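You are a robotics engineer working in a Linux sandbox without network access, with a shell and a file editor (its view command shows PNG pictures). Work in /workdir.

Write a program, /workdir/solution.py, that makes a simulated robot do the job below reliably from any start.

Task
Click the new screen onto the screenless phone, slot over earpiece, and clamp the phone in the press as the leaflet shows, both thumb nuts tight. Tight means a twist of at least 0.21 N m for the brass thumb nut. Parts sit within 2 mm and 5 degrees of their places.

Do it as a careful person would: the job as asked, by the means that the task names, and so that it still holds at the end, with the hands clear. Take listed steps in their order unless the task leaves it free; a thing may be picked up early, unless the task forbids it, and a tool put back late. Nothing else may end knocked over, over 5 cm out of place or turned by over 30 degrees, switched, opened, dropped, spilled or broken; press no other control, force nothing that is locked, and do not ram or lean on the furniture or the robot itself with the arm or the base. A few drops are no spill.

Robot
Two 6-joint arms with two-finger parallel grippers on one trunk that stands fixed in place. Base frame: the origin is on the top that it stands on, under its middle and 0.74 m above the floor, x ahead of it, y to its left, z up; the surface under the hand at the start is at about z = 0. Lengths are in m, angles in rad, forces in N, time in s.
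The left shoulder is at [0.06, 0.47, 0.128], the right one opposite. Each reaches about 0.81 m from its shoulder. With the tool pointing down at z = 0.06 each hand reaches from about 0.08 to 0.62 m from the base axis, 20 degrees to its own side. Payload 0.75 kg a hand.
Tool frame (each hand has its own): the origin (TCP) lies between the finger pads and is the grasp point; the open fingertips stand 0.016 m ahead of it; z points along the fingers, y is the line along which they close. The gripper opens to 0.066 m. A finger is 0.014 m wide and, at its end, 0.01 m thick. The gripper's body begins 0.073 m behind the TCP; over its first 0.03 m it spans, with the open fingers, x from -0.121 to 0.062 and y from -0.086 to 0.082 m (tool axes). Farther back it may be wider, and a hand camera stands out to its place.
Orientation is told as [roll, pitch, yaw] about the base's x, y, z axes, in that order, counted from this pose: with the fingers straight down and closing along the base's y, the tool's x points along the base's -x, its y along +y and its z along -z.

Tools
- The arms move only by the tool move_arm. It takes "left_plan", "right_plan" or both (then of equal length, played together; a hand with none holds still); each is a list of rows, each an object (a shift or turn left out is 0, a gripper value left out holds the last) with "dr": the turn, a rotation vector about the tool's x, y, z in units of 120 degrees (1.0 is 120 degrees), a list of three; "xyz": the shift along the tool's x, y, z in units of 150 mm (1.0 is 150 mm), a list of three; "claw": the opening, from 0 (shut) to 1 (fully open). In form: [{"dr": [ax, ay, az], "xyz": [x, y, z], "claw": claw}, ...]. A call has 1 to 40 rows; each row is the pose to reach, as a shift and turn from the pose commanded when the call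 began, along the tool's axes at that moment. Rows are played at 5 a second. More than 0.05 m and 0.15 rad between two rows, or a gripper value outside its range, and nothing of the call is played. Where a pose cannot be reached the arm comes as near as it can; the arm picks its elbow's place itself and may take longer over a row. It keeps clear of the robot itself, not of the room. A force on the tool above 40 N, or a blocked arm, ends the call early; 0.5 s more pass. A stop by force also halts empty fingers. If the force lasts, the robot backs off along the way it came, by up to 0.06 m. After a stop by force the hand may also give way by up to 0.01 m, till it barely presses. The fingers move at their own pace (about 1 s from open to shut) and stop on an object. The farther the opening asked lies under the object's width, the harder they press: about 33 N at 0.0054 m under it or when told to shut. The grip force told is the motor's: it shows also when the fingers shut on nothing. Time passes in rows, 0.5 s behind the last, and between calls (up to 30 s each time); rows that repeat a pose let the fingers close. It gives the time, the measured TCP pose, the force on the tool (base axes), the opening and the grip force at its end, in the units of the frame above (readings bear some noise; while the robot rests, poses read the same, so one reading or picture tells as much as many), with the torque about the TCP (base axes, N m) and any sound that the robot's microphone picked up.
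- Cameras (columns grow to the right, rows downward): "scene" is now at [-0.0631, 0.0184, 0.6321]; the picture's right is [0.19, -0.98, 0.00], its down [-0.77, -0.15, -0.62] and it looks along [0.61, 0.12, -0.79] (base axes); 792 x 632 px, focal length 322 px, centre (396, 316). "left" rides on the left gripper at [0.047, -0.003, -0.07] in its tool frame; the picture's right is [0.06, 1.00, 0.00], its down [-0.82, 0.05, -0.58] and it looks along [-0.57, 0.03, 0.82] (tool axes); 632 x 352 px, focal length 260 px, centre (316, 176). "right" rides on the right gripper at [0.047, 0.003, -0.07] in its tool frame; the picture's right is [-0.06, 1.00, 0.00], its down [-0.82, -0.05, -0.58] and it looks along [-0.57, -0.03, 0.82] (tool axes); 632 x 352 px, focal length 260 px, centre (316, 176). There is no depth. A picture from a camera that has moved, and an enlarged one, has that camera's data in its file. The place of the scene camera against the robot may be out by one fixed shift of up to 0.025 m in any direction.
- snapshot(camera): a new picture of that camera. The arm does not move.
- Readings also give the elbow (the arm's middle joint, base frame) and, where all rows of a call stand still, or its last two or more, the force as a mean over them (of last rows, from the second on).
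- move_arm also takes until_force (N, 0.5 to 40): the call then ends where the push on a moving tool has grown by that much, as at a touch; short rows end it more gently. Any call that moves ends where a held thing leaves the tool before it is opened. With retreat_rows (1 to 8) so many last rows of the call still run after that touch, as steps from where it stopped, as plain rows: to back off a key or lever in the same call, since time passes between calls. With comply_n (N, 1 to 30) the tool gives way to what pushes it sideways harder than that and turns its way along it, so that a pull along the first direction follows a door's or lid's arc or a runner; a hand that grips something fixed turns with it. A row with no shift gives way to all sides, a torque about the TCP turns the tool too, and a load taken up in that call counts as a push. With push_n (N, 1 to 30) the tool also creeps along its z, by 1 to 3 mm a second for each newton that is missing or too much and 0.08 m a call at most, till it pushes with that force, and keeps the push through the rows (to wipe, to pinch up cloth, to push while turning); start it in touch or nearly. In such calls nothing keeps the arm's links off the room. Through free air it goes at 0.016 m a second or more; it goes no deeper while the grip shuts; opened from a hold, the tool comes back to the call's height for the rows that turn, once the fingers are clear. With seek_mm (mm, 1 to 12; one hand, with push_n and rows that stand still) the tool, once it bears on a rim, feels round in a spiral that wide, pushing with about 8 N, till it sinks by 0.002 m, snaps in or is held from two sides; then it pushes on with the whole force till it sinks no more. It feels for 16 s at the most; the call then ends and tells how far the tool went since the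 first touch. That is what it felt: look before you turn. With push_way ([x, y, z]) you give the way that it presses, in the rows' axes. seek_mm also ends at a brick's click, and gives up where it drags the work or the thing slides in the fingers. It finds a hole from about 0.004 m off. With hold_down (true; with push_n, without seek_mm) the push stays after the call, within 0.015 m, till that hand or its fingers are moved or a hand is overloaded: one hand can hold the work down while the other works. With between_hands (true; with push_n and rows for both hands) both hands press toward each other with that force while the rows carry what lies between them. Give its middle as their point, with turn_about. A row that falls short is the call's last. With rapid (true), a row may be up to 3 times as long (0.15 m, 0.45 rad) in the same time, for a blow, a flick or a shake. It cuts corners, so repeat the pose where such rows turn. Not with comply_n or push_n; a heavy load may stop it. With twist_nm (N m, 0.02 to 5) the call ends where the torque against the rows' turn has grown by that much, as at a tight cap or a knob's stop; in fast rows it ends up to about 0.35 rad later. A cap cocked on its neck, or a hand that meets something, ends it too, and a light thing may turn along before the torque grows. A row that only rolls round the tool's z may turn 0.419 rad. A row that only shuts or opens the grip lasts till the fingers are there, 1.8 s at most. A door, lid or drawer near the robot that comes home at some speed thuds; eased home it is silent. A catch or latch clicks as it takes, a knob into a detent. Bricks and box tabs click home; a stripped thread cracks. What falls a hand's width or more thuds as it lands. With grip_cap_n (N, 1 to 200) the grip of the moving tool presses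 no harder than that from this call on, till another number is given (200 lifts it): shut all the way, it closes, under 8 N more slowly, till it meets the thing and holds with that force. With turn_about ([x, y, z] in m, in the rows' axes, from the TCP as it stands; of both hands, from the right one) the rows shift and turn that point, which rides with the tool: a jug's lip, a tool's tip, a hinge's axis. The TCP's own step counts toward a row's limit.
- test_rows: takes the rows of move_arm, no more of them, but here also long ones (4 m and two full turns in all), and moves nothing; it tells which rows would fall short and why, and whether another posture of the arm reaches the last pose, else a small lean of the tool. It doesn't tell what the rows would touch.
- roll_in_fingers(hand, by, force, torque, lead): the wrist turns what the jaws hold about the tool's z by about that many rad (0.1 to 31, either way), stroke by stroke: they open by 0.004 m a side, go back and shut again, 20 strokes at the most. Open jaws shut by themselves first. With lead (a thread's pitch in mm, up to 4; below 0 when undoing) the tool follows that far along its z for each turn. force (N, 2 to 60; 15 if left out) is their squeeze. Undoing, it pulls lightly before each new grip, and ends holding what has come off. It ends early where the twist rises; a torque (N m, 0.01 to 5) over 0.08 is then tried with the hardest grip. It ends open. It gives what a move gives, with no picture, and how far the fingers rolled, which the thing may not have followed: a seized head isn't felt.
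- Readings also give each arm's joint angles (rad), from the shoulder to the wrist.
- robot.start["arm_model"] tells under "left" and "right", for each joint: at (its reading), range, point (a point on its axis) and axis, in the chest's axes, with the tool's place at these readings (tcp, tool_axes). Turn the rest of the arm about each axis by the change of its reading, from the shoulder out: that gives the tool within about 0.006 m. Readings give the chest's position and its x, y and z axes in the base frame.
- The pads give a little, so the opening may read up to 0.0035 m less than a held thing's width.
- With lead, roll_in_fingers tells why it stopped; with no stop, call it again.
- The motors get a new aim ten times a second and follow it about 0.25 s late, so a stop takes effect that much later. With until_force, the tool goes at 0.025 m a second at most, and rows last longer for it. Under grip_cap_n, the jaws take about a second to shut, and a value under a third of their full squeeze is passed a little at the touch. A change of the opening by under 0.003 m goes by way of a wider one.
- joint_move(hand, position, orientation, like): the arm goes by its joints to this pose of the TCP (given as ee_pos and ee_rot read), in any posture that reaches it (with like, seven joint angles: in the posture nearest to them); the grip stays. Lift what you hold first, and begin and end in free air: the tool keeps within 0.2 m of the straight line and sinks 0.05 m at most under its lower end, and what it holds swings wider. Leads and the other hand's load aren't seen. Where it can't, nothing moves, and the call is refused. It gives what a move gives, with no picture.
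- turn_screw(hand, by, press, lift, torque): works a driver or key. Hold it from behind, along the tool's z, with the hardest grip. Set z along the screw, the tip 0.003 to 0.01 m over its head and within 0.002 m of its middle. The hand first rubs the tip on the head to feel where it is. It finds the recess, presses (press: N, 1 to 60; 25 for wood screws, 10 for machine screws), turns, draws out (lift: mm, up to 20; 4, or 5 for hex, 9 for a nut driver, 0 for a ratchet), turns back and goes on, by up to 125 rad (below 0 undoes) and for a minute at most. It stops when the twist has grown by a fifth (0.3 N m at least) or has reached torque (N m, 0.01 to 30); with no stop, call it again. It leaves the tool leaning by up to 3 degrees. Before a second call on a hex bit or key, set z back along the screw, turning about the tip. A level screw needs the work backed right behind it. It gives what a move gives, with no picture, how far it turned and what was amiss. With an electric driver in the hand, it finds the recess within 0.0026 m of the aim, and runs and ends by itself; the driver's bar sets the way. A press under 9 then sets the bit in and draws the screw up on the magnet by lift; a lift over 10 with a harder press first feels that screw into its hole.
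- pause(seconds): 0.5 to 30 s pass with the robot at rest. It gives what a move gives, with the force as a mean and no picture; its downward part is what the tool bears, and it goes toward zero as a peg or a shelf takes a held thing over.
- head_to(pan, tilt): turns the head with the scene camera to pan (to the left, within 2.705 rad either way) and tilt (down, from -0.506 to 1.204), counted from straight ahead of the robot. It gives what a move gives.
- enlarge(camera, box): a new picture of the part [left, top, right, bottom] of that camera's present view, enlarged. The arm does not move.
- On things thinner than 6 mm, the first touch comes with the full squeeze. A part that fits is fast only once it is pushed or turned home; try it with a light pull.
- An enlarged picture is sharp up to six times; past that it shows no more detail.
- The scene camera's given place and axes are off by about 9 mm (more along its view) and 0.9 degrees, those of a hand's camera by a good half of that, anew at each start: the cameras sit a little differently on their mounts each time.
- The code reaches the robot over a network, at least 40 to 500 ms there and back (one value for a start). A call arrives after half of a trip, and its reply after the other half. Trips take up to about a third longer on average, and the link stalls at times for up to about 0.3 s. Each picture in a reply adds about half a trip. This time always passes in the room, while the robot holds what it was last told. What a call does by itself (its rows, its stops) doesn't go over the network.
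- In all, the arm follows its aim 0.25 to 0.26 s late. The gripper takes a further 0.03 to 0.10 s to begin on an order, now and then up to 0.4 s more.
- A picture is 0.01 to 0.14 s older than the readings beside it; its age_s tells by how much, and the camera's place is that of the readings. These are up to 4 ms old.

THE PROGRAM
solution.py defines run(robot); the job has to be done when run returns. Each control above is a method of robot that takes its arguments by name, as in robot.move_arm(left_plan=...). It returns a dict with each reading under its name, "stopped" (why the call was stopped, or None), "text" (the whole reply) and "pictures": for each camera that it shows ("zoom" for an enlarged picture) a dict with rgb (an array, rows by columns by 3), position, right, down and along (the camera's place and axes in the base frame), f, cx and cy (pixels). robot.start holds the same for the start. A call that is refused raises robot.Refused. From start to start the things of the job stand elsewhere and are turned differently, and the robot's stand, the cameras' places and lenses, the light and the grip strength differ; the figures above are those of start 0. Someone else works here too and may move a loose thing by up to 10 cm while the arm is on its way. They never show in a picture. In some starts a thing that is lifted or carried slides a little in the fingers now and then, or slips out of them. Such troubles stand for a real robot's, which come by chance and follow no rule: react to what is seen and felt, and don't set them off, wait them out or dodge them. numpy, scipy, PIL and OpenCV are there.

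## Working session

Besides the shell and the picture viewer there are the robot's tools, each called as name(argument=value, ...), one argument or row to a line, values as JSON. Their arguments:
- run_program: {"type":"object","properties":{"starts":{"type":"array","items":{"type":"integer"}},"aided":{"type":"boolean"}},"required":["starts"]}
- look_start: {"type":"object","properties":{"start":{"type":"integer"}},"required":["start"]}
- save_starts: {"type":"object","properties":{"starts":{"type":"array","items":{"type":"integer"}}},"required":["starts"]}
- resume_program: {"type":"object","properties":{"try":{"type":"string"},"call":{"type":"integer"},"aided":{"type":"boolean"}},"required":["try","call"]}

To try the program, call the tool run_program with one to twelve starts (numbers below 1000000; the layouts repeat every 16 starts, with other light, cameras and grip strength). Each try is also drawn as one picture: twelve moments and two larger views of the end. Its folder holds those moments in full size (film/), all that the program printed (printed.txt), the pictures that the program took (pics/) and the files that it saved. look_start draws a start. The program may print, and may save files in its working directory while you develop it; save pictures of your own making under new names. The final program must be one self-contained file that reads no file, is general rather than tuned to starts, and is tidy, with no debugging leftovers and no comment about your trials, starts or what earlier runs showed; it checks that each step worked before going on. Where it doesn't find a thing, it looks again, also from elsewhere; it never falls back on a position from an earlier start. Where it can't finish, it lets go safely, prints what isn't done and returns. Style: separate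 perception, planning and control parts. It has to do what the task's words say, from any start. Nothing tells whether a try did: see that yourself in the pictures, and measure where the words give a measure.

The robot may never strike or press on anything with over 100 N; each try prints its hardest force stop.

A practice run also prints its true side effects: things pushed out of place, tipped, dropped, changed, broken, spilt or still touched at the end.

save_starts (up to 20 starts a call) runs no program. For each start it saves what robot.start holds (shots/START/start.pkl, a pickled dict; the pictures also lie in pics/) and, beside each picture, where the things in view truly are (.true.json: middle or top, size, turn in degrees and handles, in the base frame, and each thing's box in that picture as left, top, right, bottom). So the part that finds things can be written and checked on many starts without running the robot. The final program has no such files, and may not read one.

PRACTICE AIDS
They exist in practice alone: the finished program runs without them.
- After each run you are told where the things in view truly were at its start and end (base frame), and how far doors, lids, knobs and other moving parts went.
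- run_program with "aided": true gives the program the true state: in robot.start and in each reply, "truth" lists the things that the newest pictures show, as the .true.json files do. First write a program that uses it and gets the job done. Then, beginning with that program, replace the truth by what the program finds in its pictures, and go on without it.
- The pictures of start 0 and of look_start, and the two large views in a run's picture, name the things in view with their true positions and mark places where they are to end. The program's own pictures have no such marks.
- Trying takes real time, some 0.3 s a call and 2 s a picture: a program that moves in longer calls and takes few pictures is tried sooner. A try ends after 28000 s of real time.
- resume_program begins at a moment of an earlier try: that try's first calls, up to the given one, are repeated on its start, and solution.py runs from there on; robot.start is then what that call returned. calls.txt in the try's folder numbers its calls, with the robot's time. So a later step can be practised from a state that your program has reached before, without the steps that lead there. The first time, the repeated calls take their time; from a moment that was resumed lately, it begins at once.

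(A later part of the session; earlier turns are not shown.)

```bash
cd /workdir; cat src/a_head.py src/b_shapes.py
```

```text
"""Fit a new screen to a phone and clamp it in the screen press.

The program has four parts: geometry (poses and the shapes of the things),
perception (finding those shapes in pictures), control (moving the soft arms
precisely) and planning (grasps and the steps of the leaflet).
"""
import re
from collections import namedtuple
from functools import partial
from itertools import product

import cv2
import numpy as np
from scipy.spatial import ConvexHull
from scipy.spatial.transform import Rotation

MM = 1e-3
DEG = np.pi / 180


# =============================================================================
# Geometry
# =============================================================================

def pose(position=(0, 0, 0), turn=(0, 0, 0)):
    """A 4 x 4 pose from a position and a rotation vector."""
    T = np.eye(4)
    T[:3, :3] = cv2.Rodrigues(np.array(turn, float))[0]
    T[:3, 3] = position
    return T


def inv(T):
    out = np.eye(4)
    out[:3, :3] = T[:3, :3].T
    out[:3, 3] = -T[:3, :3].T @ T[:3, 3]
    return out


def between(A, B):
    """Shift and turn (six numbers) from pose A to pose B, in A's axes."""
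    D = inv(A) @ B
    return np.r_[D[:3, 3], Rotation.from_matrix(D[:3, :3]).as_rotvec()]


def moved(T, step):
    """The pose T after a shift and turn in its own axes."""
    return T @ pose(step[:3], step[3:])


def shifted(T, shift):
    """The pose T after a shift in the base's axes."""
    return pose(shift) @ T


def raised(T, height):
    return shifted(T, (0, 0, height))


def apply(T, points):
    return np.asarray(points, float) @ T[:3, :3].T + T[:3, 3]


def flat(x, y, z, yaw):
    return pose((x, y, z), (0, 0, yaw))


def yaw_of(T):
    return np.arctan2(T[1, 0], T[0, 0])


def tilt_of(T):
    return np.arccos(np.clip(T[2, 2], -1, 1))


def wrap(angle):
    return (angle + np.pi) % (2 * np.pi) - np.pi


def norm(v):
    return float(np.linalg.norm(v))


def spread(xy, z, tilt, yaw):
    """Standard deviations of a pose, given in mm and degrees."""
    return np.array([xy * MM, xy * MM, z * MM, tilt * DEG, tilt * DEG, yaw * DEG])


ANY = (0, 0, 0)
LIGHTER = (0.58, 0.58, 0.58)
DARKER = (-0.58, -0.58, -0.58)
BLUER = (-0.7, 0, 0.7)
LESS_RED = (-0.8, 0.6, 0)
REDDER = (1, 0, 0)


class Shape:
    """What a camera can see of a thing. Sizes are given in mm and kept in m.

    Edges are points with a tangent. Their contrast is the change of colour
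    from the left of the tangent to its right, or ANY. Rods are upright
    cylinders, whose outline depends on the view. Solids hide what is behind
    them. Patches (class, weight, x0, x1, y0, y1) tell the colours from above.
    """

    def __init__(self, length=0.0, width=0.0, top=0.0, symmetry=np.pi):
        self.length, self.width, self.top = length * MM, width * MM, top * MM
        self.symmetry = symmetry
        self.edges = np.zeros((0, 10))
        self.rods = []
        self.solids = []
        self.corners = []
        self.patches = []

    def _add(self, points, tangents, contrast, weight):
        rest = np.tile(np.r_[contrast, weight], (len(points), 1))
        self.edges = np.vstack([self.edges, np.c_[points * MM, tangents, rest]])

    def line(self, a, b, count, contrast=ANY, weight=1.0):
        a, b = np.array(a, float), np.array(b, float)
        t = (np.arange(count) + 0.8) / (count + 0.6)
        self._add(a + t[:, None] * (b - a), np.tile((b - a) / norm(b - a), (count, 1)), contrast, weight)

    def ring(self, x, y, z, radius, count, contrast=ANY, weight=1.0, start=0.0, sweep=2 * np.pi):
        a = start + sweep * (np.arange(count) + 0.5) / count
        points = np.c_[x + radius * np.cos(a), y + radius * np.sin(a), np.full(count, z)]
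        self._add(points, np.c_[-np.sin(a), np.cos(a), np.zeros(count)], contrast, weight)

    def frame(self, x0, x1, y0, y1, z, counts, contrast=ANY, weight=1.0, corner=0.0):
        """A level rectangle, with round corners if their radius is given."""
        c = corner
        self.line((x0 + c, y0, z), (x1 - c, y0, z), counts[0], contrast, weight)
        self.line((x1, y0 + c, z), (x1, y1 - c, z), counts[1], contrast, weight)
        self.line((x1 - c, y1, z), (x0 + c, y1, z), counts[0], contrast, weight)
        self.line((x0, y1 - c, z), (x0, y0 + c, z), counts[1], contrast, weight)
        if c:
            for k, (x, y) in enumerate([(x1 - c, y1 - c), (x0 + c, y1 - c), (x0 + c, y0 + c), (x1 - c, y0 + c)]):
                self.ring(x, y, z, c, 3, contrast, weight, k * np.pi / 2, np.pi / 2)

    def rod(self, x, y, z0, z1, radius, count, weight=1.0):
        self.rods.append((x * MM, y * MM, z0 * MM, z1 * MM, radius * MM, count, weight))

    def hull(self, points):
        self.corners.append(np.array(points, float) * MM)
        self.solids.append(np.unique(ConvexHull(self.corners[-1]).equations.round(7), axis=0))

    def block(self, x0, x1, y0, y1, z0, z1, corner=0.0):
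        c = 0.6 * corner
        outline = [(x, y) for x in (x0 + c, x1 - c) for y in (y0, y1)]
        outline += [(x, y) for x in (x0, x1) for y in (y0 + c, y1 - c)]
        self.hull([(x, y, z) for x, y in outline for z in (z0, z1)])

    def drum(self, x, y, z0, z1, radius):
        angles = np.arange(16) * np.pi / 8
        self.hull([(x + radius * np.cos(a), y + radius * np.sin(a), z) for a in angles for z in (z0, z1)])

    def sole(self, inset=0.0):
        """Points all over the underside."""
        x, y = self.length / 2 - inset, self.width / 2 - inset
        points = np.array([(a, b, 0) for a in np.linspace(-x, x, int(x / (4 * MM)) + 3) for b in np.linspace(-y, y, 7)])
        return points if self.symmetry else points[np.linalg.norm(points, axis=1) < 1.01 * x]

    def edges_from(self, eye):
        """All edges, with the rods' outlines as seen from a point."""
        parts = [self.edges]
        for x, y, z0, z1, radius, count, weight in self.rods:
            bearing = np.arctan2(eye[1] - y, eye[0] - x)
            half = np.arccos(min(1.0, radius / max(np.hypot(eye[0] - x, eye[1] - y), 1e-6)))
            for a in (bearing - half, bearing + half):
                rows = np.tile([x + radius * np.cos(a), y + radius * np.sin(a), 0, 0, 0, 1, *ANY, weight], (count, 1))
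                rows[:, 2] = z0 + (z1 - z0) * (np.arange(count) + 0.5) / count
                parts.append(rows)
        return np.vstack(parts)


class Body:
    """A shape (or a camera) with its pose, which may ride on another body."""

    def __init__(self, name, shape=None, local=None, parent=None):
        self.name, self.shape, self.parent = name, shape, parent
        self.local = np.eye(4) if local is None else local

    @property
    def world(self):
        return self.local if self.parent is None else self.parent.world @ self.local

    def attach(self, parent):
        world = self.world
        self.parent = parent
        self.put(world)

    def put(self, world):
        self.local = world if self.parent is None else inv(self.parent.world) @ world

    def rides_on(self, other):
        return self is other or (self.parent is not None and self.parent.rides_on(other))

    def distance(self, points):
        """How far the nearest of the points is from the solids (negative inside)."""
        local = apply(inv(self.world), points)
        return min((local @ planes[:, :3].T + planes[:, 3]).max(axis=1).min() for planes in self.shape.solids)

    def tops(self, points):
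        """How high the solids reach above the table at the points' places."""
        T, tops = inv(self.world), np.zeros(len(points))
        feet = apply(T, points * (1, 1, 0))
        for planes in self.shape.solids:
            slope = planes[:, :3] @ T[:3, 2]
            slope[np.abs(slope) < 1e-6] = 1e-6
            z = -(feet @ planes[:, :3].T + planes[:, 3]) / slope
            high, low = z[:, slope > 0].min(axis=1), z[:, slope < 0].max(axis=1)
            tops = np.maximum(tops, high * (high > low))
        return tops


def level_over(body, height):
    """A level pose over a body, at a height above the table."""
    return flat(*body.world[:2, 3], height, yaw_of(body.world))


STUD_X, STUD_TOP, RIB_TOP = 84 * MM, 61 * MM, 14 * MM
THREAD_LEAD = 1.25 * MM / (2 * np.pi)
FINGER_TIP = np.array([4.0, 0, 15.8]) * MM
FULL_GAP = 66 * MM


def surround(colour, half_length, half_width, weight):
    """Patches that ask for another colour all round a rectangle."""
    x, y = half_length, half_width
    boxes = [(-x, x, y + 5, y + 9), (-x, x, -y - 9, -y - 5), (x + 5, x + 9, -y, y), (-x - 9, -x - 5, -y, y)]
    return [(colour, -weight / 4, *box) for box in boxes]


def press_shape():
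    x, y = 111.65, 45.25
    s = Shape(2 * x, 2 * y, 14)
    s.frame(-x, x, -y, y, 13.3, (30, 14))
    s.frame(-x, x, -y, y, 0.5, (14, 6), weight=0.3)
    s.block(-x, x, -y, y, 0, 13.3)
    for k in (-1, 1):
        s.line((k * 133.5, -11.7, 5.5), (k * 133.5, 11.7, 5.5), 5)
        for j in (-1, 1):
            s.line((k * x, j * 11.7, 5.5), (k * 133.5, j * 11.7, 5.5), 4)
        s.ring(k * 124, 0, 8.8, 4.5, 10, weight=0.5)
        s.block(k * x, k * 133.5, -11.7, 11.7, 0, 5.4)
        s.rod(k * 84, 0, 15, 58.8, 3.9, 16)
        s.ring(k * 84, 0, 13.8, 3.9, 12)
        s.ring(k * 84, 0, 43.6, 3.9, 12, weight=0.5)
        s.ring(k * 84, 0, 60.8, 2.9, 12)
        s.drum(k * 84, 0, 13.8, 58.8, 3.9)
    s.patches = [('grey', 1, -108, 108, -42, 42)] + surround('grey', 111, 45, 0.9)
    return s


def mould_shape():
    x, y, floor, wall = 96.9, 25.9, 7.7, 11.8
    s = Shape(2 * x, 2 * y, 8)
    s.block(-x, x, -y, y, 0, floor)
    for k in (-1, 1):
        s.ring(k * 84, 0, floor, 4.87, 16)
        for z, weight in ((floor, 1), (0.2, 0.4)):
            s.line((k * x, -y, z), (k * x, y, z), 10, weight=weight)
            s.line((-48.8, k * y, z), (48.8, k * y, z), 18, weight=weight)
            for j in (-1, 1):
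                s.line((k * 65.7, j * y, z), (k * x, j * y, z), 6, weight=weight)
        for end in (64, 65.7):
            s.line((k * end, -30, wall), (k * end, 30, wall), 8, weight=0.5)
        s.block(k * 48.8, k * 65.7, -32.8, 32.8, 0, floor)
        s.block(k * 64, k * 65.7, -32.8, 32.8, 0, wall)
        for j in (-1, 1):
            s.line((k * 48.8, j * 32.8, wall), (k * 65.7, j * 32.8, wall), 4)
            s.line((k * 48.8, j * 32.8, 0.2), (k * 65.7, j * 32.8, 0.2), 4, weight=0.4)
            s.line((k * 48.8, j * 31, wall), (k * 64, j * 31, wall), 3, weight=0.4)
            s.line((k * 48.8, j * y, floor), (k * 48.8, j * 30, floor), 2)
            s.block(k * 48.8, k * 65.7, j * 31, j * 32.8, 0, wall)
    s.patches = [('green', 1, -94, 94, -22, 22)] + surround('green', 97, 29, 0.5)
    return s


def slab_shape(x, y, top, colour):
    """The pad or the plate: a slab with a hole for each stud."""
    s = Shape(2 * x, 2 * y, top)
    s.frame(-x, x, -y, y, top - 0.3, (32, 12))
    s.frame(-x, x, -y, y, 0.25, (24, 8), weight=0.4)
    s.block(-x, x, -y, y, 0, top - 0.3)
    for k in (-1, 1):
        s.ring(k * 84, 0, top - 0.3, 4.85, 16)
    s.patches = [(colour, 1, 3 - x, x - 3, 3 - y, y - 3)] + surround(colour, x, y + 3, 0.8)
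    return s


def phone_shape():
    """The open phone, with its earpiece toward -x."""
    x, y, floor = 62.45, 29.42, 5.5
    s = Shape(2 * x, 2 * y, floor, symmetry=2 * np.pi)
    s.frame(-x, x, -y, y, 6.7, (18, 8), LESS_RED, 0.5, corner=7.9)
    s.frame(-58.67, 58.67, -25.58, 25.58, floor, (18, 8), DARKER, 0.7, corner=4.7)
    s.frame(-22.05, 46.1, -20, 20, floor, (16, 10), LIGHTER)
    s.frame(-44.1, -30.1, -14, 14, floor, (4, 8), BLUER)
    s.frame(-56.1, -51.1, -8, 8, floor, (1, 4), LIGHTER)
    s.ring(-53.6, 15, floor, 2.3, 8, LIGHTER)
    s.block(-x, x, -y, y, 0, floor, corner=7.9)
    s.patches = [('brass', 0.6, -42, -32, -12, 12), ('dim', 0.4, -19, 43, -17, 17), ('brass', -0.5, -24, 50, -22, 22),
                 ('brass', -0.3, -58, -50, -20, 20), ('dark', -0.2, -28, -25, -20, 20), ('dark', -0.2, 49, 55, -20, 20)]
    return s


def screen_shape():
    """The screen, with its slot toward -x."""
    x, y, top = 61, 28.13, 2
    s = Shape(2 * x, 2 * y, top, symmetry=2 * np.pi)
    s.frame(-x, x, -y, y, top, (18, 10), DARKER, 0.7, corner=7)
    s.frame(-45.76, 45.76, -25.3, 25.3, top, (20, 12), LIGHTER)
    s.frame(47.8, 57.7, -26.8, -15, top, (3, 3), REDDER)
    s.frame(-54.75, -51.9, -5.5, 5.5, top, (0, 3), LIGHTER)
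    s.ring(-53.3, 14.9, top, 1.57, 6, LIGHTER)
    s.block(-x, x, -y, y, 0, top, corner=7)
    s.patches = [('dim', 0.35, -42, 42, -22, 22), ('white', 0.2, -58, -49, -24, -10), ('white', 0.2, 49, 58, -8, 24),
                 ('green', 0.25, 50, 56, -24, -16), ('green', -0.3, -58, 44, -24, 24), ('white', -0.2, -42, 42, -22, 22)]
    return s


def nut_shape():
    s = Shape(30, 30, 16, symmetry=0)
    s.ring(0, 0, 15.55, 15, 40)
    s.ring(0, 0, 15.55, 4.35, 16)
    s.ring(0, 0, 4.2, 15, 32, weight=0.6)
    s.rod(0, 0, 5, 14.5, 15, 4, 0.5)
    s.drum(0, 0, 4.2, 15.55, 15)
    s.patches = [('brass', 1, -10, 10, -10, 10)] + surround('brass', 15, 15, 0.7)
    return s


def mat_shape(x, y, rows, half_length):
    """A mat with its middle at x, y, and the raised blocks on which parts are laid out."""
    s = Shape()
    s.block(x - 115, x + 115, y - 125, y + 125, 0, 2.5)
    for row in rows:
        s.block(-half_length, half_length, row - 21.5, row + 21.5, 0, 14)
    return s


def robot_shape(shoulders):
    """The mast and the arms' feet."""
    s = Shape()
    s.drum(0, 0, 0, 800, 30)
    s.drum(0, 0, 0, 25, 60)
    for x, y, _ in shoulders:
        s.drum(x / MM, y / MM, 0, 160, 75)
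        s.drum(x / MM, y / MM, 0, 20, 105)
    return s


def finger_shape(k):
    """The finger on the tool's side k (1 or -1), in the tool's axes with the gripper shut."""
    s = Shape()
    s.line((8, -k * 0.13, 15.85), (-0.84, -k * 0.2, 15.72), 10)
    s.line((-0.84, -k * 0.2, 15.72), (-18.88, k * 4.73, -35), 30)
    s.line((8.82, k * 2.0, 15.84), (16.1, k * 17.4, -20), 30)
    s.line((2.4, k * 1.9, -1.3), (7.16, k * 4.15, -25), 12)
    return s


def blade_shape(k):
    """The room that a finger takes, a little widened."""
    s = Shape()
    s.hull([(x, k * y, z) for x, y, z in [(-1.5, -0.8, 16.5), (9.6, -0.8, 16.5), (-1.5, 2.8, 16.5), (9.6, 2.8, 16.5),
                                         (-27, 6, -55), (-27, 28, -55), (24, 6, -55), (24, 30, -55),
                                         (18, 20, -22), (-15, 20, -22)]])
    s.block(10, 27, k * 3, k * 27, -55, -30)
    s.block(-30, 28, k * 3, k * 45, -75, -55)
    return s


def gripper_shape():
    """The room that the gripper's body takes: rail, housing, camera and wrist."""
    s = Shape()
    s.block(-30, 30, -86, 86, -105, -73)
    s.block(-121, -30, -30, 30, -150, -73)
    s.hull([(x, y, z) for x, z in [(30, -82), (64, -58), (77, -77), (43, -101)] for y in (-22, 22)])
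    s.block(-40, 40, -45, 45, -240, -105)
    return s
```

```bash
cd /workdir; cat src/c_vision.py
```

```text
# =============================================================================
# Perception
# =============================================================================

def ramp(x, low, high):
    return np.clip((x - low) / (high - low), 0, 1)


class View:
    """One picture and the camera body that took it."""

    def __init__(self, picture, camera):
        self.camera = camera
        self.rgb = np.ascontiguousarray(picture['rgb'][:, :, :3], np.float32)
        self.f = float(picture['f'])
        self.centre = np.array([picture['cx'], picture['cy']], float) - 0.5
        self.size = np.array(self.rgb.shape[1::-1])
        self._maps = {}

    def project(self, points):
        local = apply(inv(self.camera.world), points)
        depth = np.maximum(local[..., 2], 1e-3)
        return self.centre + self.f * local[..., :2] / depth[..., None], local

    def inside(self, pixels, margin=3):
        return np.all((pixels >= margin) & (pixels <= self.size - 1 - margin), axis=-1)

    def smooth(self, sigma):
        if sigma not in self._maps:
            self._maps[sigma] = cv2.GaussianBlur(self.rgb, (0, 0), sigma)
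        return self._maps[sigma]

    def colour(self, name):
        """How much each pixel (0 to 1) belongs to a colour class."""
        if name not in self._maps:
            r, g, b = np.moveaxis(self.smooth(0.7), 2, 0) + 6
            value = np.maximum(np.maximum(r, g), b)
            light = max(np.percentile(value, 85), 120)
            warmth = (r - b) / value
            if name == 'green':
                out = ramp((g - r) / g, 0.15, 0.3) * ramp((g - b) / g, 0.03, 0.12)
            elif name == 'red':
                out = ramp((r - g) / r, 0.47, 0.57)
            elif name == 'brass':
                out = ramp((g - b) / g, 0.32, 0.44) * ramp((r - g) / r, 0.55, 0.47) * ramp((r - g) / r, -0.15, -0.05)
            elif name == 'dark':
                out = ramp(value / light, 0.46, 0.24) * ramp(np.abs(warmth), 0.5, 0.35)
            elif name == 'dim':
                out = ramp(value / light, 0.75, 0.5) * ramp(np.abs(warmth), 0.5, 0.35)
            elif name == 'white':
                out = ramp(np.minimum(g, b) / light, 0.55, 0.8)
            else:
                usual = np.percentile(warmth[value > 0.6 * light], 75)
                out = ramp(usual - warmth, 0.06, 0.12) * ramp(value / light, 0.35, 0.45) * ramp((g - r) / g, 0.25, 0.15)
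            self._maps[name] = out.astype(np.float32)
        return self._maps[name]

    def ridges(self):
        """Edge strength (0 to 1) for eight directions of the edge's normal."""
        if 'ridges' not in self._maps:
            image = self.smooth(1.0)
            scale = 8 * (image.mean(axis=2, keepdims=True) + 40)
            gx, gy = cv2.Sobel(image, -1, 1, 0) / scale, cv2.Sobel(image, -1, 0, 1) / scale
            xx, xy, yy = (gx * gx).sum(2), (gx * gy).sum(2), (gy * gy).sum(2)
            maps = []
            for a in np.arange(8) * np.pi / 8:
                across = np.maximum(xx * np.cos(a) ** 2 + 2 * xy * np.cos(a) * np.sin(a) + yy * np.sin(a) ** 2, 0)
                strength = np.maximum(np.sqrt(across) - 1.5 * np.sqrt(np.maximum(xx + yy - across, 0)) - 0.008, 0)
                maps.append((strength / (strength + 0.03)).astype(np.float32))
            self._maps['ridges'] = maps
        return self._maps['ridges']


def hidden(points, eye, bodies):
    """Which of the points the bodies' solids hide from the eye."""
    out = np.zeros(len(points), bool)
    for body in bodies:
        T = inv(body.world)
        start, end = apply(T, points), apply(T, eye)
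        for planes in body.shape.solids:
            a = start @ planes[:, :3].T + planes[:, 3] + 0.12 * MM
            b = planes[:, :3] @ end + planes[:, 3] + 0.12 * MM
            if np.all(b < 0):
                continue
            cross = a / np.where(np.abs(a - b) < 1e-12, 1e-12, a - b)
            enter = np.where(a > 0, np.where(b > 0, 2.0, cross), 0.0).max(axis=1)
            leave = np.where((a <= 0) & (b > 0), cross, 1.0).min(axis=1)
            out |= enter < leave
    return out


def patch_points(view, body, box, blockers):
    """The visible ones of 21 points on a colour patch (x0, x1, y0, y1) of a body."""
    grid = [(x * MM, y * MM, body.shape.top) for x in np.linspace(*box[:2], 7) for y in np.linspace(*box[2:], 3)]
    points = apply(body.world, grid)
    others = [other for other in blockers if other is not body]
    return points[view.inside(view.project(points)[0]) & ~hidden(points, view.camera.world[:3, 3], others)]


def colour_share(view, body, blockers):
    """The share of a body's visible patches that have their colour."""
    shares, weights = [], []
    for name, weight, *box in body.shape.patches:
        u, v = view.project(patch_points(view, body, box, blockers))[0].round().astype(int).T
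        if weight > 0 and len(u):
            shares.append(view.colour(name)[v, u].mean())
            weights.append(weight * len(u))
    return float(np.average(shares, weights=weights)) if shares else 0.0


class Sight:
    """The edges of one body that one view should show."""

    def __init__(self, view, body, blockers):
        self.view, self.body = view, body
        eye = view.camera.world[:3, 3]
        edges = body.shape.edges_from(apply(inv(body.world), eye))
        points = apply(body.world, edges[:, :3])
        pixels, local = view.project(points)
        keep = np.flatnonzero(view.inside(pixels) & (local[:, 2] > 0.01))
        self.index = keep[~hidden(points[keep], eye, set(blockers) | {body})]
        self.edges = edges[self.index]
        self.found = np.zeros((len(self.index), 2))
        self.trust = np.zeros(len(self.index))
        self.update()

    def update(self):
        T = self.body.world
        self.points = apply(T, self.edges[:, :3])
        self.pixels, local = self.view.project(self.points)
        ahead = self.view.project(self.points + 1e-4 * self.edges[:, 3:6] @ T[:3, :3].T)[0] - self.pixels
        self.tangent = ahead / np.maximum(np.linalg.norm(ahead, axis=1, keepdims=True), 1e-9)
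        self.normal = np.c_[-self.tangent[:, 1], self.tangent[:, 0]]
        self.per_mm = self.view.f * MM / np.maximum(local[:, 2], 0.01)

    def measure(self, reach):
        """Look across each edge, up to reach (mm), for the nearest clear step in colour."""
        if not len(self.edges):
            return
        window = np.maximum(reach * self.per_mm, 1.5)
        step = max(0.5, window.max() / 24)
        offsets = step * np.arange(-int(window.max() / step) - 3, int(window.max() / step) + 4)
        image = self.view.smooth(0.6 if step < 1 else 1.2)
        across = self.pixels[:, None] + offsets[None, :, None] * self.normal[:, None]
        strips = []
        for along in (-1.5, 0.0, 1.5):
            at = (across + along * self.tangent[:, None]).astype(np.float32)
            strips.append(cv2.remap(image, at[..., 0], at[..., 1], cv2.INTER_CUBIC, borderMode=cv2.BORDER_REPLICATE))
        profile = sum(strips) / 3
        slope = np.gradient(profile, step, axis=1)
        contrast = self.edges[:, 6:9]
        strength = np.where(contrast.any(axis=1)[:, None], np.einsum('nlc,nc->nl', slope, contrast),
                            np.linalg.norm(slope, axis=2))
        askew = np.linalg.norm(strips[2] - strips[0], axis=2) / 3
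        clear = np.maximum(strength - askew - 1.5, 0) / (profile.mean(axis=2) + 40)
        clear = clear / (clear + 0.04)
        peak = np.zeros(strength.shape, bool)
        peak[:, 1:-1] = (strength[:, 1:-1] >= strength[:, :-2]) & (strength[:, 1:-1] > strength[:, 2:])
        peak &= (np.abs(offsets) <= window[:, None]) & self.view.inside(across, 1)
        worth = peak * clear * np.exp(-(offsets / window[:, None]) ** 2)
        rows, best = np.arange(len(worth)), np.clip(worth.argmax(axis=1), 1, len(offsets) - 2)
        before, middle, after = (strength[rows, best + k] for k in (-1, 0, 1))
        fine = np.clip(0.5 * (before - after) / np.minimum(before - 2 * middle + after, -1e-6), -0.5, 0.5)
        self.found = self.pixels + (offsets[best] + fine * step)[:, None] * self.normal
        self.trust = np.where(worth[rows, best] > 0.05, clear[rows, best], 0.0)

    def misses(self):
        return np.einsum('ni,ni->n', self.found - self.pixels, self.normal)

    def agreement(self):
        """The share of the expected edges that the picture shows in their place."""
        if len(self.edges) < 8:
            return 0.0
        good = (self.trust > 0) & (np.abs(self.misses()) < np.maximum(0.9, 0.35 * self.per_mm))
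        return float(np.average(good, weights=self.edges[:, 9]))


def image_motion(view, body, points, free):
    """How the points' pixels move with each free body's six pose numbers."""
    camera = view.camera.world
    local = apply(inv(camera), points)
    depth = np.maximum(local[:, 2], 0.01)
    lens = np.zeros((len(points), 2, 3))
    lens[:, 0, 0] = lens[:, 1, 1] = view.f / depth
    lens[:, :, 2] = -view.f * local[:, :2] / depth[:, None] ** 2
    lens = lens @ camera[:3, :3].T
    J = np.zeros((len(points), 2, 6 * len(free)))
    for k, mover in enumerate(free):
        sign = int(body.rides_on(mover)) - int(view.camera.rides_on(mover))
        if sign:
            T = mover.world
            J[:, :, 6 * k:6 * k + 3] = sign * lens @ T[:3, :3]
            J[:, :, 6 * k + 3:6 * k + 6] = sign * np.cross((points - T[:3, 3])[:, None], lens) @ T[:3, :3]
    return J


class Fit:
    """Moves free bodies until their shapes lie on the pictures.

    pairs lists (view, body); free maps a body to the spread of its pose about
    where it is now; blockers are the bodies that may hide edges.
    """

    def __init__(self, pairs, free, blockers):
        self.pairs, self.free, self.blockers = pairs, list(free), blockers
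        self.start = [body.local.copy() for body in self.free]
        self.sigma = np.concatenate([free[body] for body in self.free])
        self.sights = []

    def offset(self):
        return np.concatenate([between(T, body.local) for T, body in zip(self.start, self.free)])

    def step(self, change):
        for k, body in enumerate(self.free):
            body.local = moved(body.local, change[6 * k:6 * k + 6])

    def undo(self):
        for T, body in zip(self.start, self.free):
            body.local = T.copy()

    def look(self):
        self.sights = [Sight(view, body, self.blockers) for view, body in self.pairs]
        return self.sights

    def search(self, blurs=(5.0, 2.5, 1.2), trials=3000):
        """A random search over blurred edge and colour maps (blurs in mm), for poses that are far off."""
        rng = np.random.default_rng(0)
        width = None
        for blur in blurs:
            terms = [term for sight in self.look() for term in self._search_terms(sight, blur)]
            if not terms:
                break
            stiffness = sum(np.einsum('nia,nib->ab', J, J) / scale ** 2 for _, _, J, _, _, scale in terms)
            stiffness /= sum(len(term[1]) for term in terms)
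            for reach, count in ((width, 2 * trials), (blur, trials)):
                precision = np.diag(self.sigma ** -2.0) + (stiffness / reach ** 2 if reach else 0)
                root = np.linalg.cholesky(np.linalg.inv(precision))
                if reach == width:
                    best = np.zeros(len(self.sigma))
                changes = best + np.vstack([0 * best, rng.standard_normal((count, len(best))) @ root.T])
                score = -0.006 * (((changes + self.offset()) / self.sigma) ** 2).sum(axis=1)
                score += self._search_score(terms, changes.astype(np.float32))
                best = changes[score.argmax()]
            self.step(best)
            width = blur * 1.1
        return self

    def _search_terms(self, sight, blur):
        view, body = sight.view, sight.body
        if len(sight.edges) < 6:
            return
        scale = float(np.median(sight.per_mm))
        shrink = max(1, int(blur * scale / 2))
        sigma = max(0.6 * blur * scale / shrink, 0.6)

        def soften(image, grow):
            if grow:
                image = cv2.dilate(image, np.ones((2 * int(0.4 * blur * scale) + 1,) * 2, np.uint8))
            small = cv2.resize(image, None, fx=1 / shrink, fy=1 / shrink, interpolation=cv2.INTER_AREA)
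            return cv2.GaussianBlur(small, (0, 0), sigma)

        def term(maps, layer, points, weights):
            pixels = (view.project(points)[0] + 0.5) / shrink
            return maps, pixels, image_motion(view, body, points, self.free) / shrink, layer, weights, scale / shrink

        some = slice(None, None, max(1, len(sight.edges) // 120))
        layer = np.round(np.arctan2(sight.normal[some, 1], sight.normal[some, 0]) * 8 / np.pi).astype(int) % 8
        weights = sight.edges[some, 9]
        yield term(np.array([soften(m, True) for m in view.ridges()]), layer, sight.points[some], weights / weights.sum())
        for name, weight, *box in body.shape.patches:
            points = patch_points(view, body, box, self.blockers)
            if len(points):
                yield term(soften(view.colour(name), False)[None], 0, points, np.full(len(points), weight / 35))

    @staticmethod
    def _search_score(terms, changes):
        score = 0
        for maps, pixels, J, layer, weights, _ in terms:
            at = (pixels.reshape(-1) + changes @ J.reshape(-1, J.shape[2]).T.astype(np.float32)).astype(int)
            u, v = np.clip(at[:, 0::2], 0, maps.shape[2] - 1), np.clip(at[:, 1::2], 0, maps.shape[1] - 1)
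            score = score + maps[layer, v, u] @ weights
        return score

    def refine(self, reaches=(3.0, 2.0, 1.2, 0.8, 0.5, 0.5)):
        """Robust least squares on the edges, in ever narrower windows (mm)."""
        for k, reach in enumerate(reaches):
            if k in (0, len(reaches) - 2):
                self.look()
            for sight in self.sights:
                sight.measure(reach)
            for _ in range(3):
                H, g = np.diag(self.sigma ** -2.0), -self.offset() / self.sigma ** 2
                for sight in self.sights:
                    J = np.einsum('ni,nia->na', sight.normal, image_motion(sight.view, sight.body, sight.points, self.free))
                    miss, weight = sight.misses(), self.weights(sight, reach)
                    H, g = H + J.T @ (J * weight[:, None]), g + J.T @ (weight * miss)
                self.step(np.linalg.solve(H, g))
                for sight in self.sights:
                    sight.update()
        return self

    @staticmethod
    def weights(sight, reach):
        soft = np.maximum(0.35 * reach * sight.per_mm, 0.45)
        noise = 0.5 ** 2 + (0.2 * sight.per_mm) ** 2
        return sight.trust * sight.edges[:, 9] / noise / (1 + (sight.misses() / soft) ** 2)

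    def agreement(self, body=None, view=None):
        """The worst agreement among the sights of this body or view that show enough."""
        shares = [s.agreement() for s in self.sights
                  if body in (None, s.body) and view in (None, s.view) and len(s.edges) >= 8]
        return min(shares, default=0.0)

    def overall(self, view, bodies):
        """The agreement of all that a view should show of these bodies, or None if that is too little."""
        sights = [s for s in self.sights if s.view is view and s.body in bodies]
        counts = [len(s.edges) * (len(s.edges) >= 8) for s in sights]
        return float(np.average([s.agreement() for s in sights], weights=counts)) if sum(counts) >= 25 else None


def candidates(view, shape, height, area, count=3):
    """The best places (score, pose) for a shape that lies flat in an area (x0, x1, y0, y1), by its colours."""
    cell = 3 * MM if shape.length > 0.05 else 1.5 * MM
    margin = int((shape.length / 2 + 15 * MM) / cell)
    corners = np.array([(x, y) for x in area[:2] for y in area[2:]])
    lens = np.array([[view.f, 0, view.centre[0]], [0, view.f, view.centre[1]], [0, 0, 1]]) @ inv(view.camera.world)[:3]
    found = []
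    for yaw in np.arange(0, max(shape.symmetry, DEG), 5 * DEG):
        plane = flat(0, 0, height + shape.top, yaw)
        low, high = (corners @ plane[:2, :2]).min(axis=0), (corners @ plane[:2, :2]).max(axis=0)
        n, m = ((high - low) / cell).astype(int) + 1
        grid = np.array([[0, cell, low[0] - margin * cell], [cell, 0, low[1] - margin * cell], [0, 0, 0], [0, 0, 1]])
        sums = {name: cv2.integral(cv2.warpPerspective(view.colour(name), lens @ plane @ grid, (m + 2 * margin, n + 2 * margin),
                                                       flags=cv2.INTER_LINEAR | cv2.WARP_INVERSE_MAP))
                for name in {patch[0] for patch in shape.patches}}
        i, j = np.mgrid[:n, :m].reshape(2, -1)
        score = np.ones(len(i))
        for name, weight, *box in shape.patches:
            i0, i1, j0, j1 = np.round(np.array(box) * MM / cell).astype(int) + margin + (0, 1, 0, 1)
            S = sums[name]
            if len(i) == n * m:
                total = (S[i1:i1 + n, j1:j1 + m] - S[i0:i0 + n, j1:j1 + m] - S[i1:i1 + n, j0:j0 + m] + S[i0:i0 + n, j0:j0 + m]).ravel()
                keep = total > 0.3 * (i1 - i0) * (j1 - j0)
                i, j, score, total = i[keep], j[keep], score[keep], total[keep]
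            else:
                total = S[i + i1, j + j1] - S[i + i0, j + j1] - S[i + i1, j + j0] + S[i + i0, j + j0]
            mean = np.clip(total / ((i1 - i0) * (j1 - j0)), 0, 1)
            score *= (0.04 + 0.96 * (mean if weight > 0 else 1 - mean)) ** abs(weight)
        ground = (low + cell * np.c_[i, j]) @ plane[:2, :2].T
        score[((ground < area[0::2]) | (ground > area[1::2])).any(axis=1)] = 0
        for _ in range(count if len(i) else 0):
            k = score.argmax()
            found.append((float(score[k]), flat(*ground[k], height, yaw)))
            score[np.hypot(i - i[k], j - j[k]) < 0.7 * shape.width / cell] = 0
    best = []
    for score, T in sorted(found, key=lambda item: -item[0]):
        if len(best) < count and score > 0.1 and all(norm(T[:3, 3] - other[:3, 3]) > 0.7 * shape.width for _, other in best):
            best.append((score, T))
    return best
```

```bash
cd /workdir; cat src/d_bench.py
```

```text
class Trouble(Exception):
    """Something did not go as planned."""


def demand(condition, complaint):
    if not condition:
        raise Trouble(complaint)


def camera_pose(picture):
    u, _, v = np.linalg.svd(np.c_[picture['right'], picture['down'], picture['along']])
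    T = pose(picture['position'])
    T[:3, :3] = u @ v
    return T


class Bench:
    """Keeps track of where the things are, with the scene camera and the hands' cameras."""

    PRESS_AREA = (0.15, 0.48, -0.3, 0.3)
    WHOLE_AREA = (-0.05, 0.62, -0.62, 0.62)
    TILTS = np.array([(20, 0), (-20, 0), (38, 0), (-38, 0), (55, 0), (-55, 0), (0, 17), (0, -17)]) * DEG
    NUT_TILTS = 28 * DEG * np.array([(np.cos(a), np.sin(a)) for a in np.arange(6) * 60 * DEG])
    SURE, LIKELY = 0.94, 0.68

    def __init__(self, robot, arms):
        self.robot, self.arms = robot, arms
        self.scene = Body('scene camera', local=camera_pose(robot.start['pictures']['scene']))
        self.overview = View(robot.start['pictures']['scene'], self.scene)
        self.press = Body('press', press_shape())
        self.mould = Body('mould', mould_shape())
        self.phone = Body('phone', phone_shape())
        self.screen = Body('screen', screen_shape())
        self.pad = Body('pad', slab_shape(96.9, 28.0, 8, 'dark'))
        self.plate = Body('plate', slab_shape(99.85, 27.05, 10, 'red'))
        self.nuts = [Body('nut', nut_shape()) for _ in range(2)]
        self.loose = [self.mould, self.plate, self.pad, self.screen, self.phone] + self.nuts
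        self.known = []
        self.stack = [self.press]
        self.fixtures = [Body('robot', robot_shape([arm.chain.shoulder for arm in arms]))]

    def blockers(self):
        return self.known + [body for arm in self.arms for body in arm.bulk]

    def around(self, points, without):
        """The things that may be near these points."""
        low, high = points.min(axis=0)[:2] - 0.14, points.max(axis=0)[:2] + 0.14
        return self.fixtures + [body for body in self.known if body not in without
                                and np.all((body.world[:2, 3] > low) & (body.world[:2, 3] < high))]

    def ground(self, points, without):
        """How high the things stand at these points' places, but for those left out."""
        return np.max([body.tops(points) for body in self.around(points, without)], axis=0)

    def room(self, points, without):
        """How far points keep from the table and from the things, but for those left out."""
        return min(points[:, 2].min(), *(body.distance(points) for body in self.around(points, without)))

    def lay_flat(self, part):
        """Set a part that seems to lie level right on what is under it."""
        T = part.world
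        heights = self.ground(apply(T, part.shape.sole(5 * MM)), [part])
        fall, ray = T[2, 3] - heights.max(), (self.scene.world - T)[:3, 3]
        if tilt_of(T) < (2.5 if part.shape.symmetry else 7) * DEG and abs(fall) < 3.5 * MM:
            if np.mean(heights > heights.max() - 0.5 * MM) > 0.6:
                part.local = flat(*(T[:3, 3] - ray * fall / ray[2]), yaw_of(T))

    # ----- pictures -----

    def new_overview(self):
        self.overview = View(self.robot.snapshot(camera='scene')['pictures']['scene'], self.scene)

    def zoom(self, T, shape, margin=25 * MM):
        """An enlarged scene picture round a shape at a pose."""
        pixels = self.overview.project(apply(T, np.vstack(shape.corners)))[0]
        size = self.overview.size
        border = margin * self.overview.f / norm(T[:3, 3] - self.scene.world[:3, 3])
        box = size * np.clip(((np.ptp(pixels, axis=0) + 2 * border) / size).max(), 1 / 6, 1)
        corner = np.clip((pixels.min(axis=0) + pixels.max(axis=0) - box) / 2, 0, size - box)
        reply = self.robot.enlarge(camera='scene', box=[int(v) for v in np.r_[corner, corner + box]])
        return View(reply['pictures']['zoom'], self.scene)

    # ----- finding things from afar -----

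    def survey(self):
        """Find the press and the loose parts. Their known heights correct the scene camera."""
        self.new_overview()
        views = {self.press: self.find_press()}
        for part in self.loose:
            views[part] = self.find(part)
        self.level_scene({body: view for body, view in views.items() if view is not None})
        for part, mat in ((self.screen, mat_shape(22, -8, (0, -86), 50)), (self.pad, mat_shape(0, 0, (-82, 0, 82), 77))):
            if part in self.known and abs(part.world[2, 3] - RIB_TOP) < 5 * MM:
                self.fixtures.append(Body('mat', mat, level_over(part, 0)))
        for part in self.known[1:]:
            self.lay_flat(part)

    def find_press(self):
        found = []
        for _, T in candidates(self.overview, self.press.shape, 0, self.PRESS_AREA, 4):
            self.press.local, given = T, self.scene.local.copy()
            view = self.zoom(T, self.press.shape, 35 * MM)
            fit = Fit([(view, self.press)], {self.press: spread(12, 18, 0.8, 4)}, []).search((6, 3, 1.5)).refine()
            found.append((fit.agreement(), self.press.local, view))
            if fit.agreement() > 0.7:
                break
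        agreement, self.press.local, view = max(found, key=lambda item: item[0], default=(0, None, None))
        demand(agreement > 0.5, 'the press is not to be seen')
        self.known.append(self.press)
        self.move_all(raised(np.eye(4), -self.press.world[2, 3]))
        return view

    def move_all(self, change):
        for body in [self.scene] + self.known + self.fixtures[1:]:
            if body.parent is None:
                body.local = change @ body.local

    def level_scene(self, views):
        """Tilt and lift the whole scene so that the things that lie flat come to their heights."""
        rows, misses = [], []
        for body in views:
            x, y, z = body.world[:3, 3]
            height = 0 if body is self.press or body in self.nuts else RIB_TOP
            if body is not self.mould and tilt_of(body.world) < 3 * DEG and abs(z - height) < 10 * MM:
                weight = 0.3 if body in self.nuts else 1.0
                rows.append(weight * np.array([1, y, -x]))
                misses.append(weight * (height - z))
        rows, misses = np.vstack([rows, [[0, 0.07, 0], [0, 0, 0.07]]]), np.r_[misses, 0, 0]
        lift, roll, pitch = np.linalg.lstsq(rows, misses, rcond=None)[0]
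        self.move_all(pose((0, 0, lift), (roll, pitch, 0)))
        self.press.local = flat(*self.press.world[:2, 3], 0, yaw_of(self.press.world))
        Fit([(views[self.press], self.press)], {self.press: spread(2, 1.5, 0.1, 0.5)}, self.blockers()).refine()

    def places(self, part, view, area, fallen):
        """Where a part may lie by its colours: on the bench and, if it may have fallen, on the press."""
        found = candidates(view, part.shape, 2 * MM if part in self.nuts else RIB_TOP - 4 * MM, area, 4)
        x, y = self.press.world[:2, 3]
        for height in (26 * MM, 46 * MM) if fallen else ():
            found += candidates(view, part.shape, height, (x - 0.07, x + 0.07, y - 0.13, y + 0.13), 1)
        found = sorted((item for item in found if not self.taken(item[1], part)), key=lambda item: -item[0])
        return [T for score, T in found if score > 0.4 * found[0][0]]

    def guesses(self, part, close, area, fallen):
        """Views, poses and their spreads from which to fit a part: first lying flat, then leaning."""
        shape, seen = part.shape, []
        for T in self.places(part, close or self.overview, area, fallen):
            views = [view for view, other in seen if norm((T - other)[:2, 3]) < 30 * MM]
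            seen.append((close or (views[0] if views else self.zoom(T, shape, 35 * MM)), T))
            for tilt in (2, 9):
                yield *seen[-1], spread(8, 8, tilt, 5) if shape.symmetry else spread(5, 5, tilt / 2, 0.01)
        for (view, T), tilt in product(seen[:3], self.TILTS if shape.symmetry else self.NUT_TILTS):
            ray = (view.camera.world - T)[:3, 3]
            rise = max(np.abs(np.sin(tilt)) @ (shape.width, shape.length) / 2 + 5 * MM - T[2, 3], 0)
            yield view, shifted(T @ pose(turn=(*tilt, 0)), ray * rise / ray[2]), spread(8, 8, 9, 7 if shape.symmetry else 0.01)

    def match(self, part, view, sigma, fallen):
        """Fit a part from where it is put. Gives how well its edges agree, less if it seems not to rest on anything."""
        fit = Fit([(view, part)], {part: sigma}, self.blockers()).search((6, 3, 1.5)).refine()
        if len(fit.sights[0].edges) < 0.35 * len(part.shape.edges) or colour_share(view, part, self.blockers()) < 0.45:
            return 0.0
        gap = self.room(apply(part.world, part.shape.sole()), [part]) if fallen else 0.0
        return fit.agreement() - 0.12 * ramp(abs(gap), 2 * MM, 6 * MM)

    def find(self, part, close=None, area=WHOLE_AREA, fallen=False):
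        """Look for a loose part in the overview or in a hand's view. Gives the view that shows it, or None."""
        self.forget(part)
        best = (self.LIKELY, part.local, None)
        for count, (view, part.local, sigma) in enumerate(self.guesses(part, close, area, fallen)):
            best = max(best, (self.match(part, view, sigma, fallen), part.local, view), key=lambda item: item[0])
            if best[0] > self.SURE - count * (0.005 if fallen else 0.05) and best[2] is not None:
                break
        _, part.local, view = best
        if view is not None:
            self.known.append(part)
        return view

    def taken(self, T, part):
        """Whether this place belongs to a part that could be mistaken for the given one."""
        rivals = self.nuts + [self.phone] if part in self.nuts else []
        for other in rivals:
            if other in self.known:
                x, y, _ = np.abs(apply(inv(other.world), T[:3, 3]))
                if x < other.shape.length / 2 and y < other.shape.width / 2:
                    return True
        return False

    def forget(self, part):
        part.attach(None)
        self.known = [body for body in self.known if body is not part]
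        self.stack = [body for body in self.stack if body is not part]

    def is_bare(self, T, shape):
        """Whether the overview shows nothing but the table where a shape would lie."""
        x, y = shape.length / 2 + 10 * MM, shape.width / 2 + 20 * MM
        grid = [(a, b, 0) for a in np.linspace(-x, x, 21) for b in np.linspace(-y, y, 11)]
        pixels = self.overview.project(apply(T, grid))[0]
        if not self.overview.inside(pixels).all():
            return False
        u, v = pixels.round().astype(int).T
        return np.mean(sum(self.overview.colour(name)[v, u] for name in ('grey', 'dark', 'green', 'red', 'brass'))) < 0.02

    # ----- measuring from nearby -----

    def sight_part(self, arm, part, wide):
        """Measure the hand against a part that lies before it. Tells whether the part is there."""
        view = arm.picture()
        for search in sorted({wide, True}):
            free = {arm.hand: spread(10, 8, 3, 3) if search else spread(2, 2, 0.7, 0.7)}
            fit = Fit([(view, part)], free, self.blockers())
            if search:
                fit.search((8, 4, 2))
            off = fit.refine().offset()
            if fit.agreement() > 0.6 and norm(off[:3]) < 20 * MM and norm(off[3:]) < 9 * DEG:
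                arm.learn()
                return True
            fit.undo()
        return False

    @staticmethod
    def shows(view, body):
        return bool(view.inside(view.project(body.world[:3, 3])[0]))

    def align_with_arm(self, arm):
        """Remove the scene camera's sideways error, from a hand's look at the press."""
        view, read = arm.picture(), arm.hand.world
        pairs = [(view, body) for body in self.known if self.shows(view, body)]
        best = (0, None)
        for shift in [(0, 0)] + [(x, y) for x in (-0.018, 0.018) for y in (-0.018, 0.018)]:
            arm.hand.local = shifted(read, (*shift, 0))
            fit = Fit(pairs, {arm.hand: spread(14, 8, 3, 3)}, self.blockers()).search((10, 5, 2.5)).refine()
            best = max(best, (fit.agreement(self.press), arm.hand.local), key=lambda item: item[0])
            if best[0] > 0.7:
                break
        if best[0] < 0.5:
            arm.hand.local = read
            return False
        change = pose((*(read - best[1])[:2, 3], 0))
        self.move_all(change)
        arm.hand.local = change @ best[1]
        arm.learn()
        return True

    def sight_nut(self, arm, nut):
        """Measure the hand against the press, and how high a nut stands on its stud."""
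        close, far = arm.picture(), self.zoom(self.press.world, self.press.shape, 10 * MM)
        below = [body for body in self.stack if body is not nut]
        height = spread(0.1, 3, 0.1, 0.01)
        for guides in ([], below + [nut], below):
            before = [(body, body.local) for body in (arm.hand, nut, self.scene)]
            if guides:
                Fit([(far, nut)], {nut: height}, self.blockers()).search((2.5, 1.2))
                Fit([(close, body) for body in guides], {arm.hand: spread(5, 5, 2, 2)}, self.blockers()).search().refine()
                Fit([(close, nut), (far, nut)], {nut: height}, self.blockers()).search((2.5, 1.2))
            free = {arm.hand: spread(2, 2, 0.7, 0.7), self.scene: spread(0.1, 0.1, 0.02, 0.02), nut: height / 3}
            fit = Fit([(view, body) for view in (close, far) for body in below + [nut]], free, self.blockers())
            fit.refine((2.0, 1.2, 0.8, 0.5, 0.5))
            if fit.agreement(nut, close) > 0.75 and (fit.overall(close, below) or 0) > 0.55:
                arm.learn()
                return True
            for body, local in before:
                body.local = local
        return False

    def sight_fallen(self, arm, part):
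        """Measure a part that lies anyhow: against the hand first, and then both against the scene."""
        part.attach(arm.hand)
        seen = self.sight_stack(arm, part, True, part)
        part.attach(None)
        self.lay_flat(part)
        return seen

    def sight_stack(self, arm, part, wide, focus=None):
        """Measure the hand, and a part that is held or lies there, against the press and what is on it."""
        focus = focus or self.press
        close, far = arm.picture(), self.zoom(focus.world, focus.shape, (10 if focus is self.press else 35) * MM)
        below = [body for body in self.stack if body is not part]
        for search in sorted({wide, True}):
            before = [(body, body.local) for body in [arm.hand, part, self.scene] + below]
            if search:
                own = spread(4.5, 4, 5, 3) if part.shape.symmetry else spread(3.5, 3.5, 5, 0.01)
                if part.rides_on(arm.hand):
                    Fit([(close, part)], {part: own}, self.blockers()).search((5, 2.5, 1.2)).refine()
                pairs = [(close, body) for body in below] + ([(far, part)] if part.rides_on(arm.hand) else [])
                Fit(pairs, {arm.hand: spread(7, 6, 2, 2)}, self.blockers()).search((6, 3, 1.5)).refine()
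                if not part.rides_on(arm.hand):
                    Fit([(close, part), (far, part)], {part: own}, self.blockers()).search((5, 2.5, 1.2))
            free = {arm.hand: spread(2, 2, 0.7, 0.7) if search else spread(0.5, 0.3, 0.2, 0.2),
                    self.scene: spread(0.1, 0.1, 0.02, 0.02),
                    part: spread(1, 1, 1, 0.7 if part.shape.symmetry else 0.01)}
            free.update({body: spread(0.3, 0.05, 0.03, 0.2 if body.shape.symmetry else 0.01) for body in below[1:]})
            fit = Fit([(view, body) for view in (close, far) for body in below + [part]], free, self.blockers())
            fit.refine((2.0, 1.2, 0.8, 0.5, 0.5))
            ties = [share for share in (fit.overall(close, below), fit.overall(far, [part])) if share is not None]
            if fit.agreement(part, close) > 0.55 and ties and min(ties) > 0.45:
                arm.learn()
                return True
            for body, local in before:
                body.local = local
        return False
```

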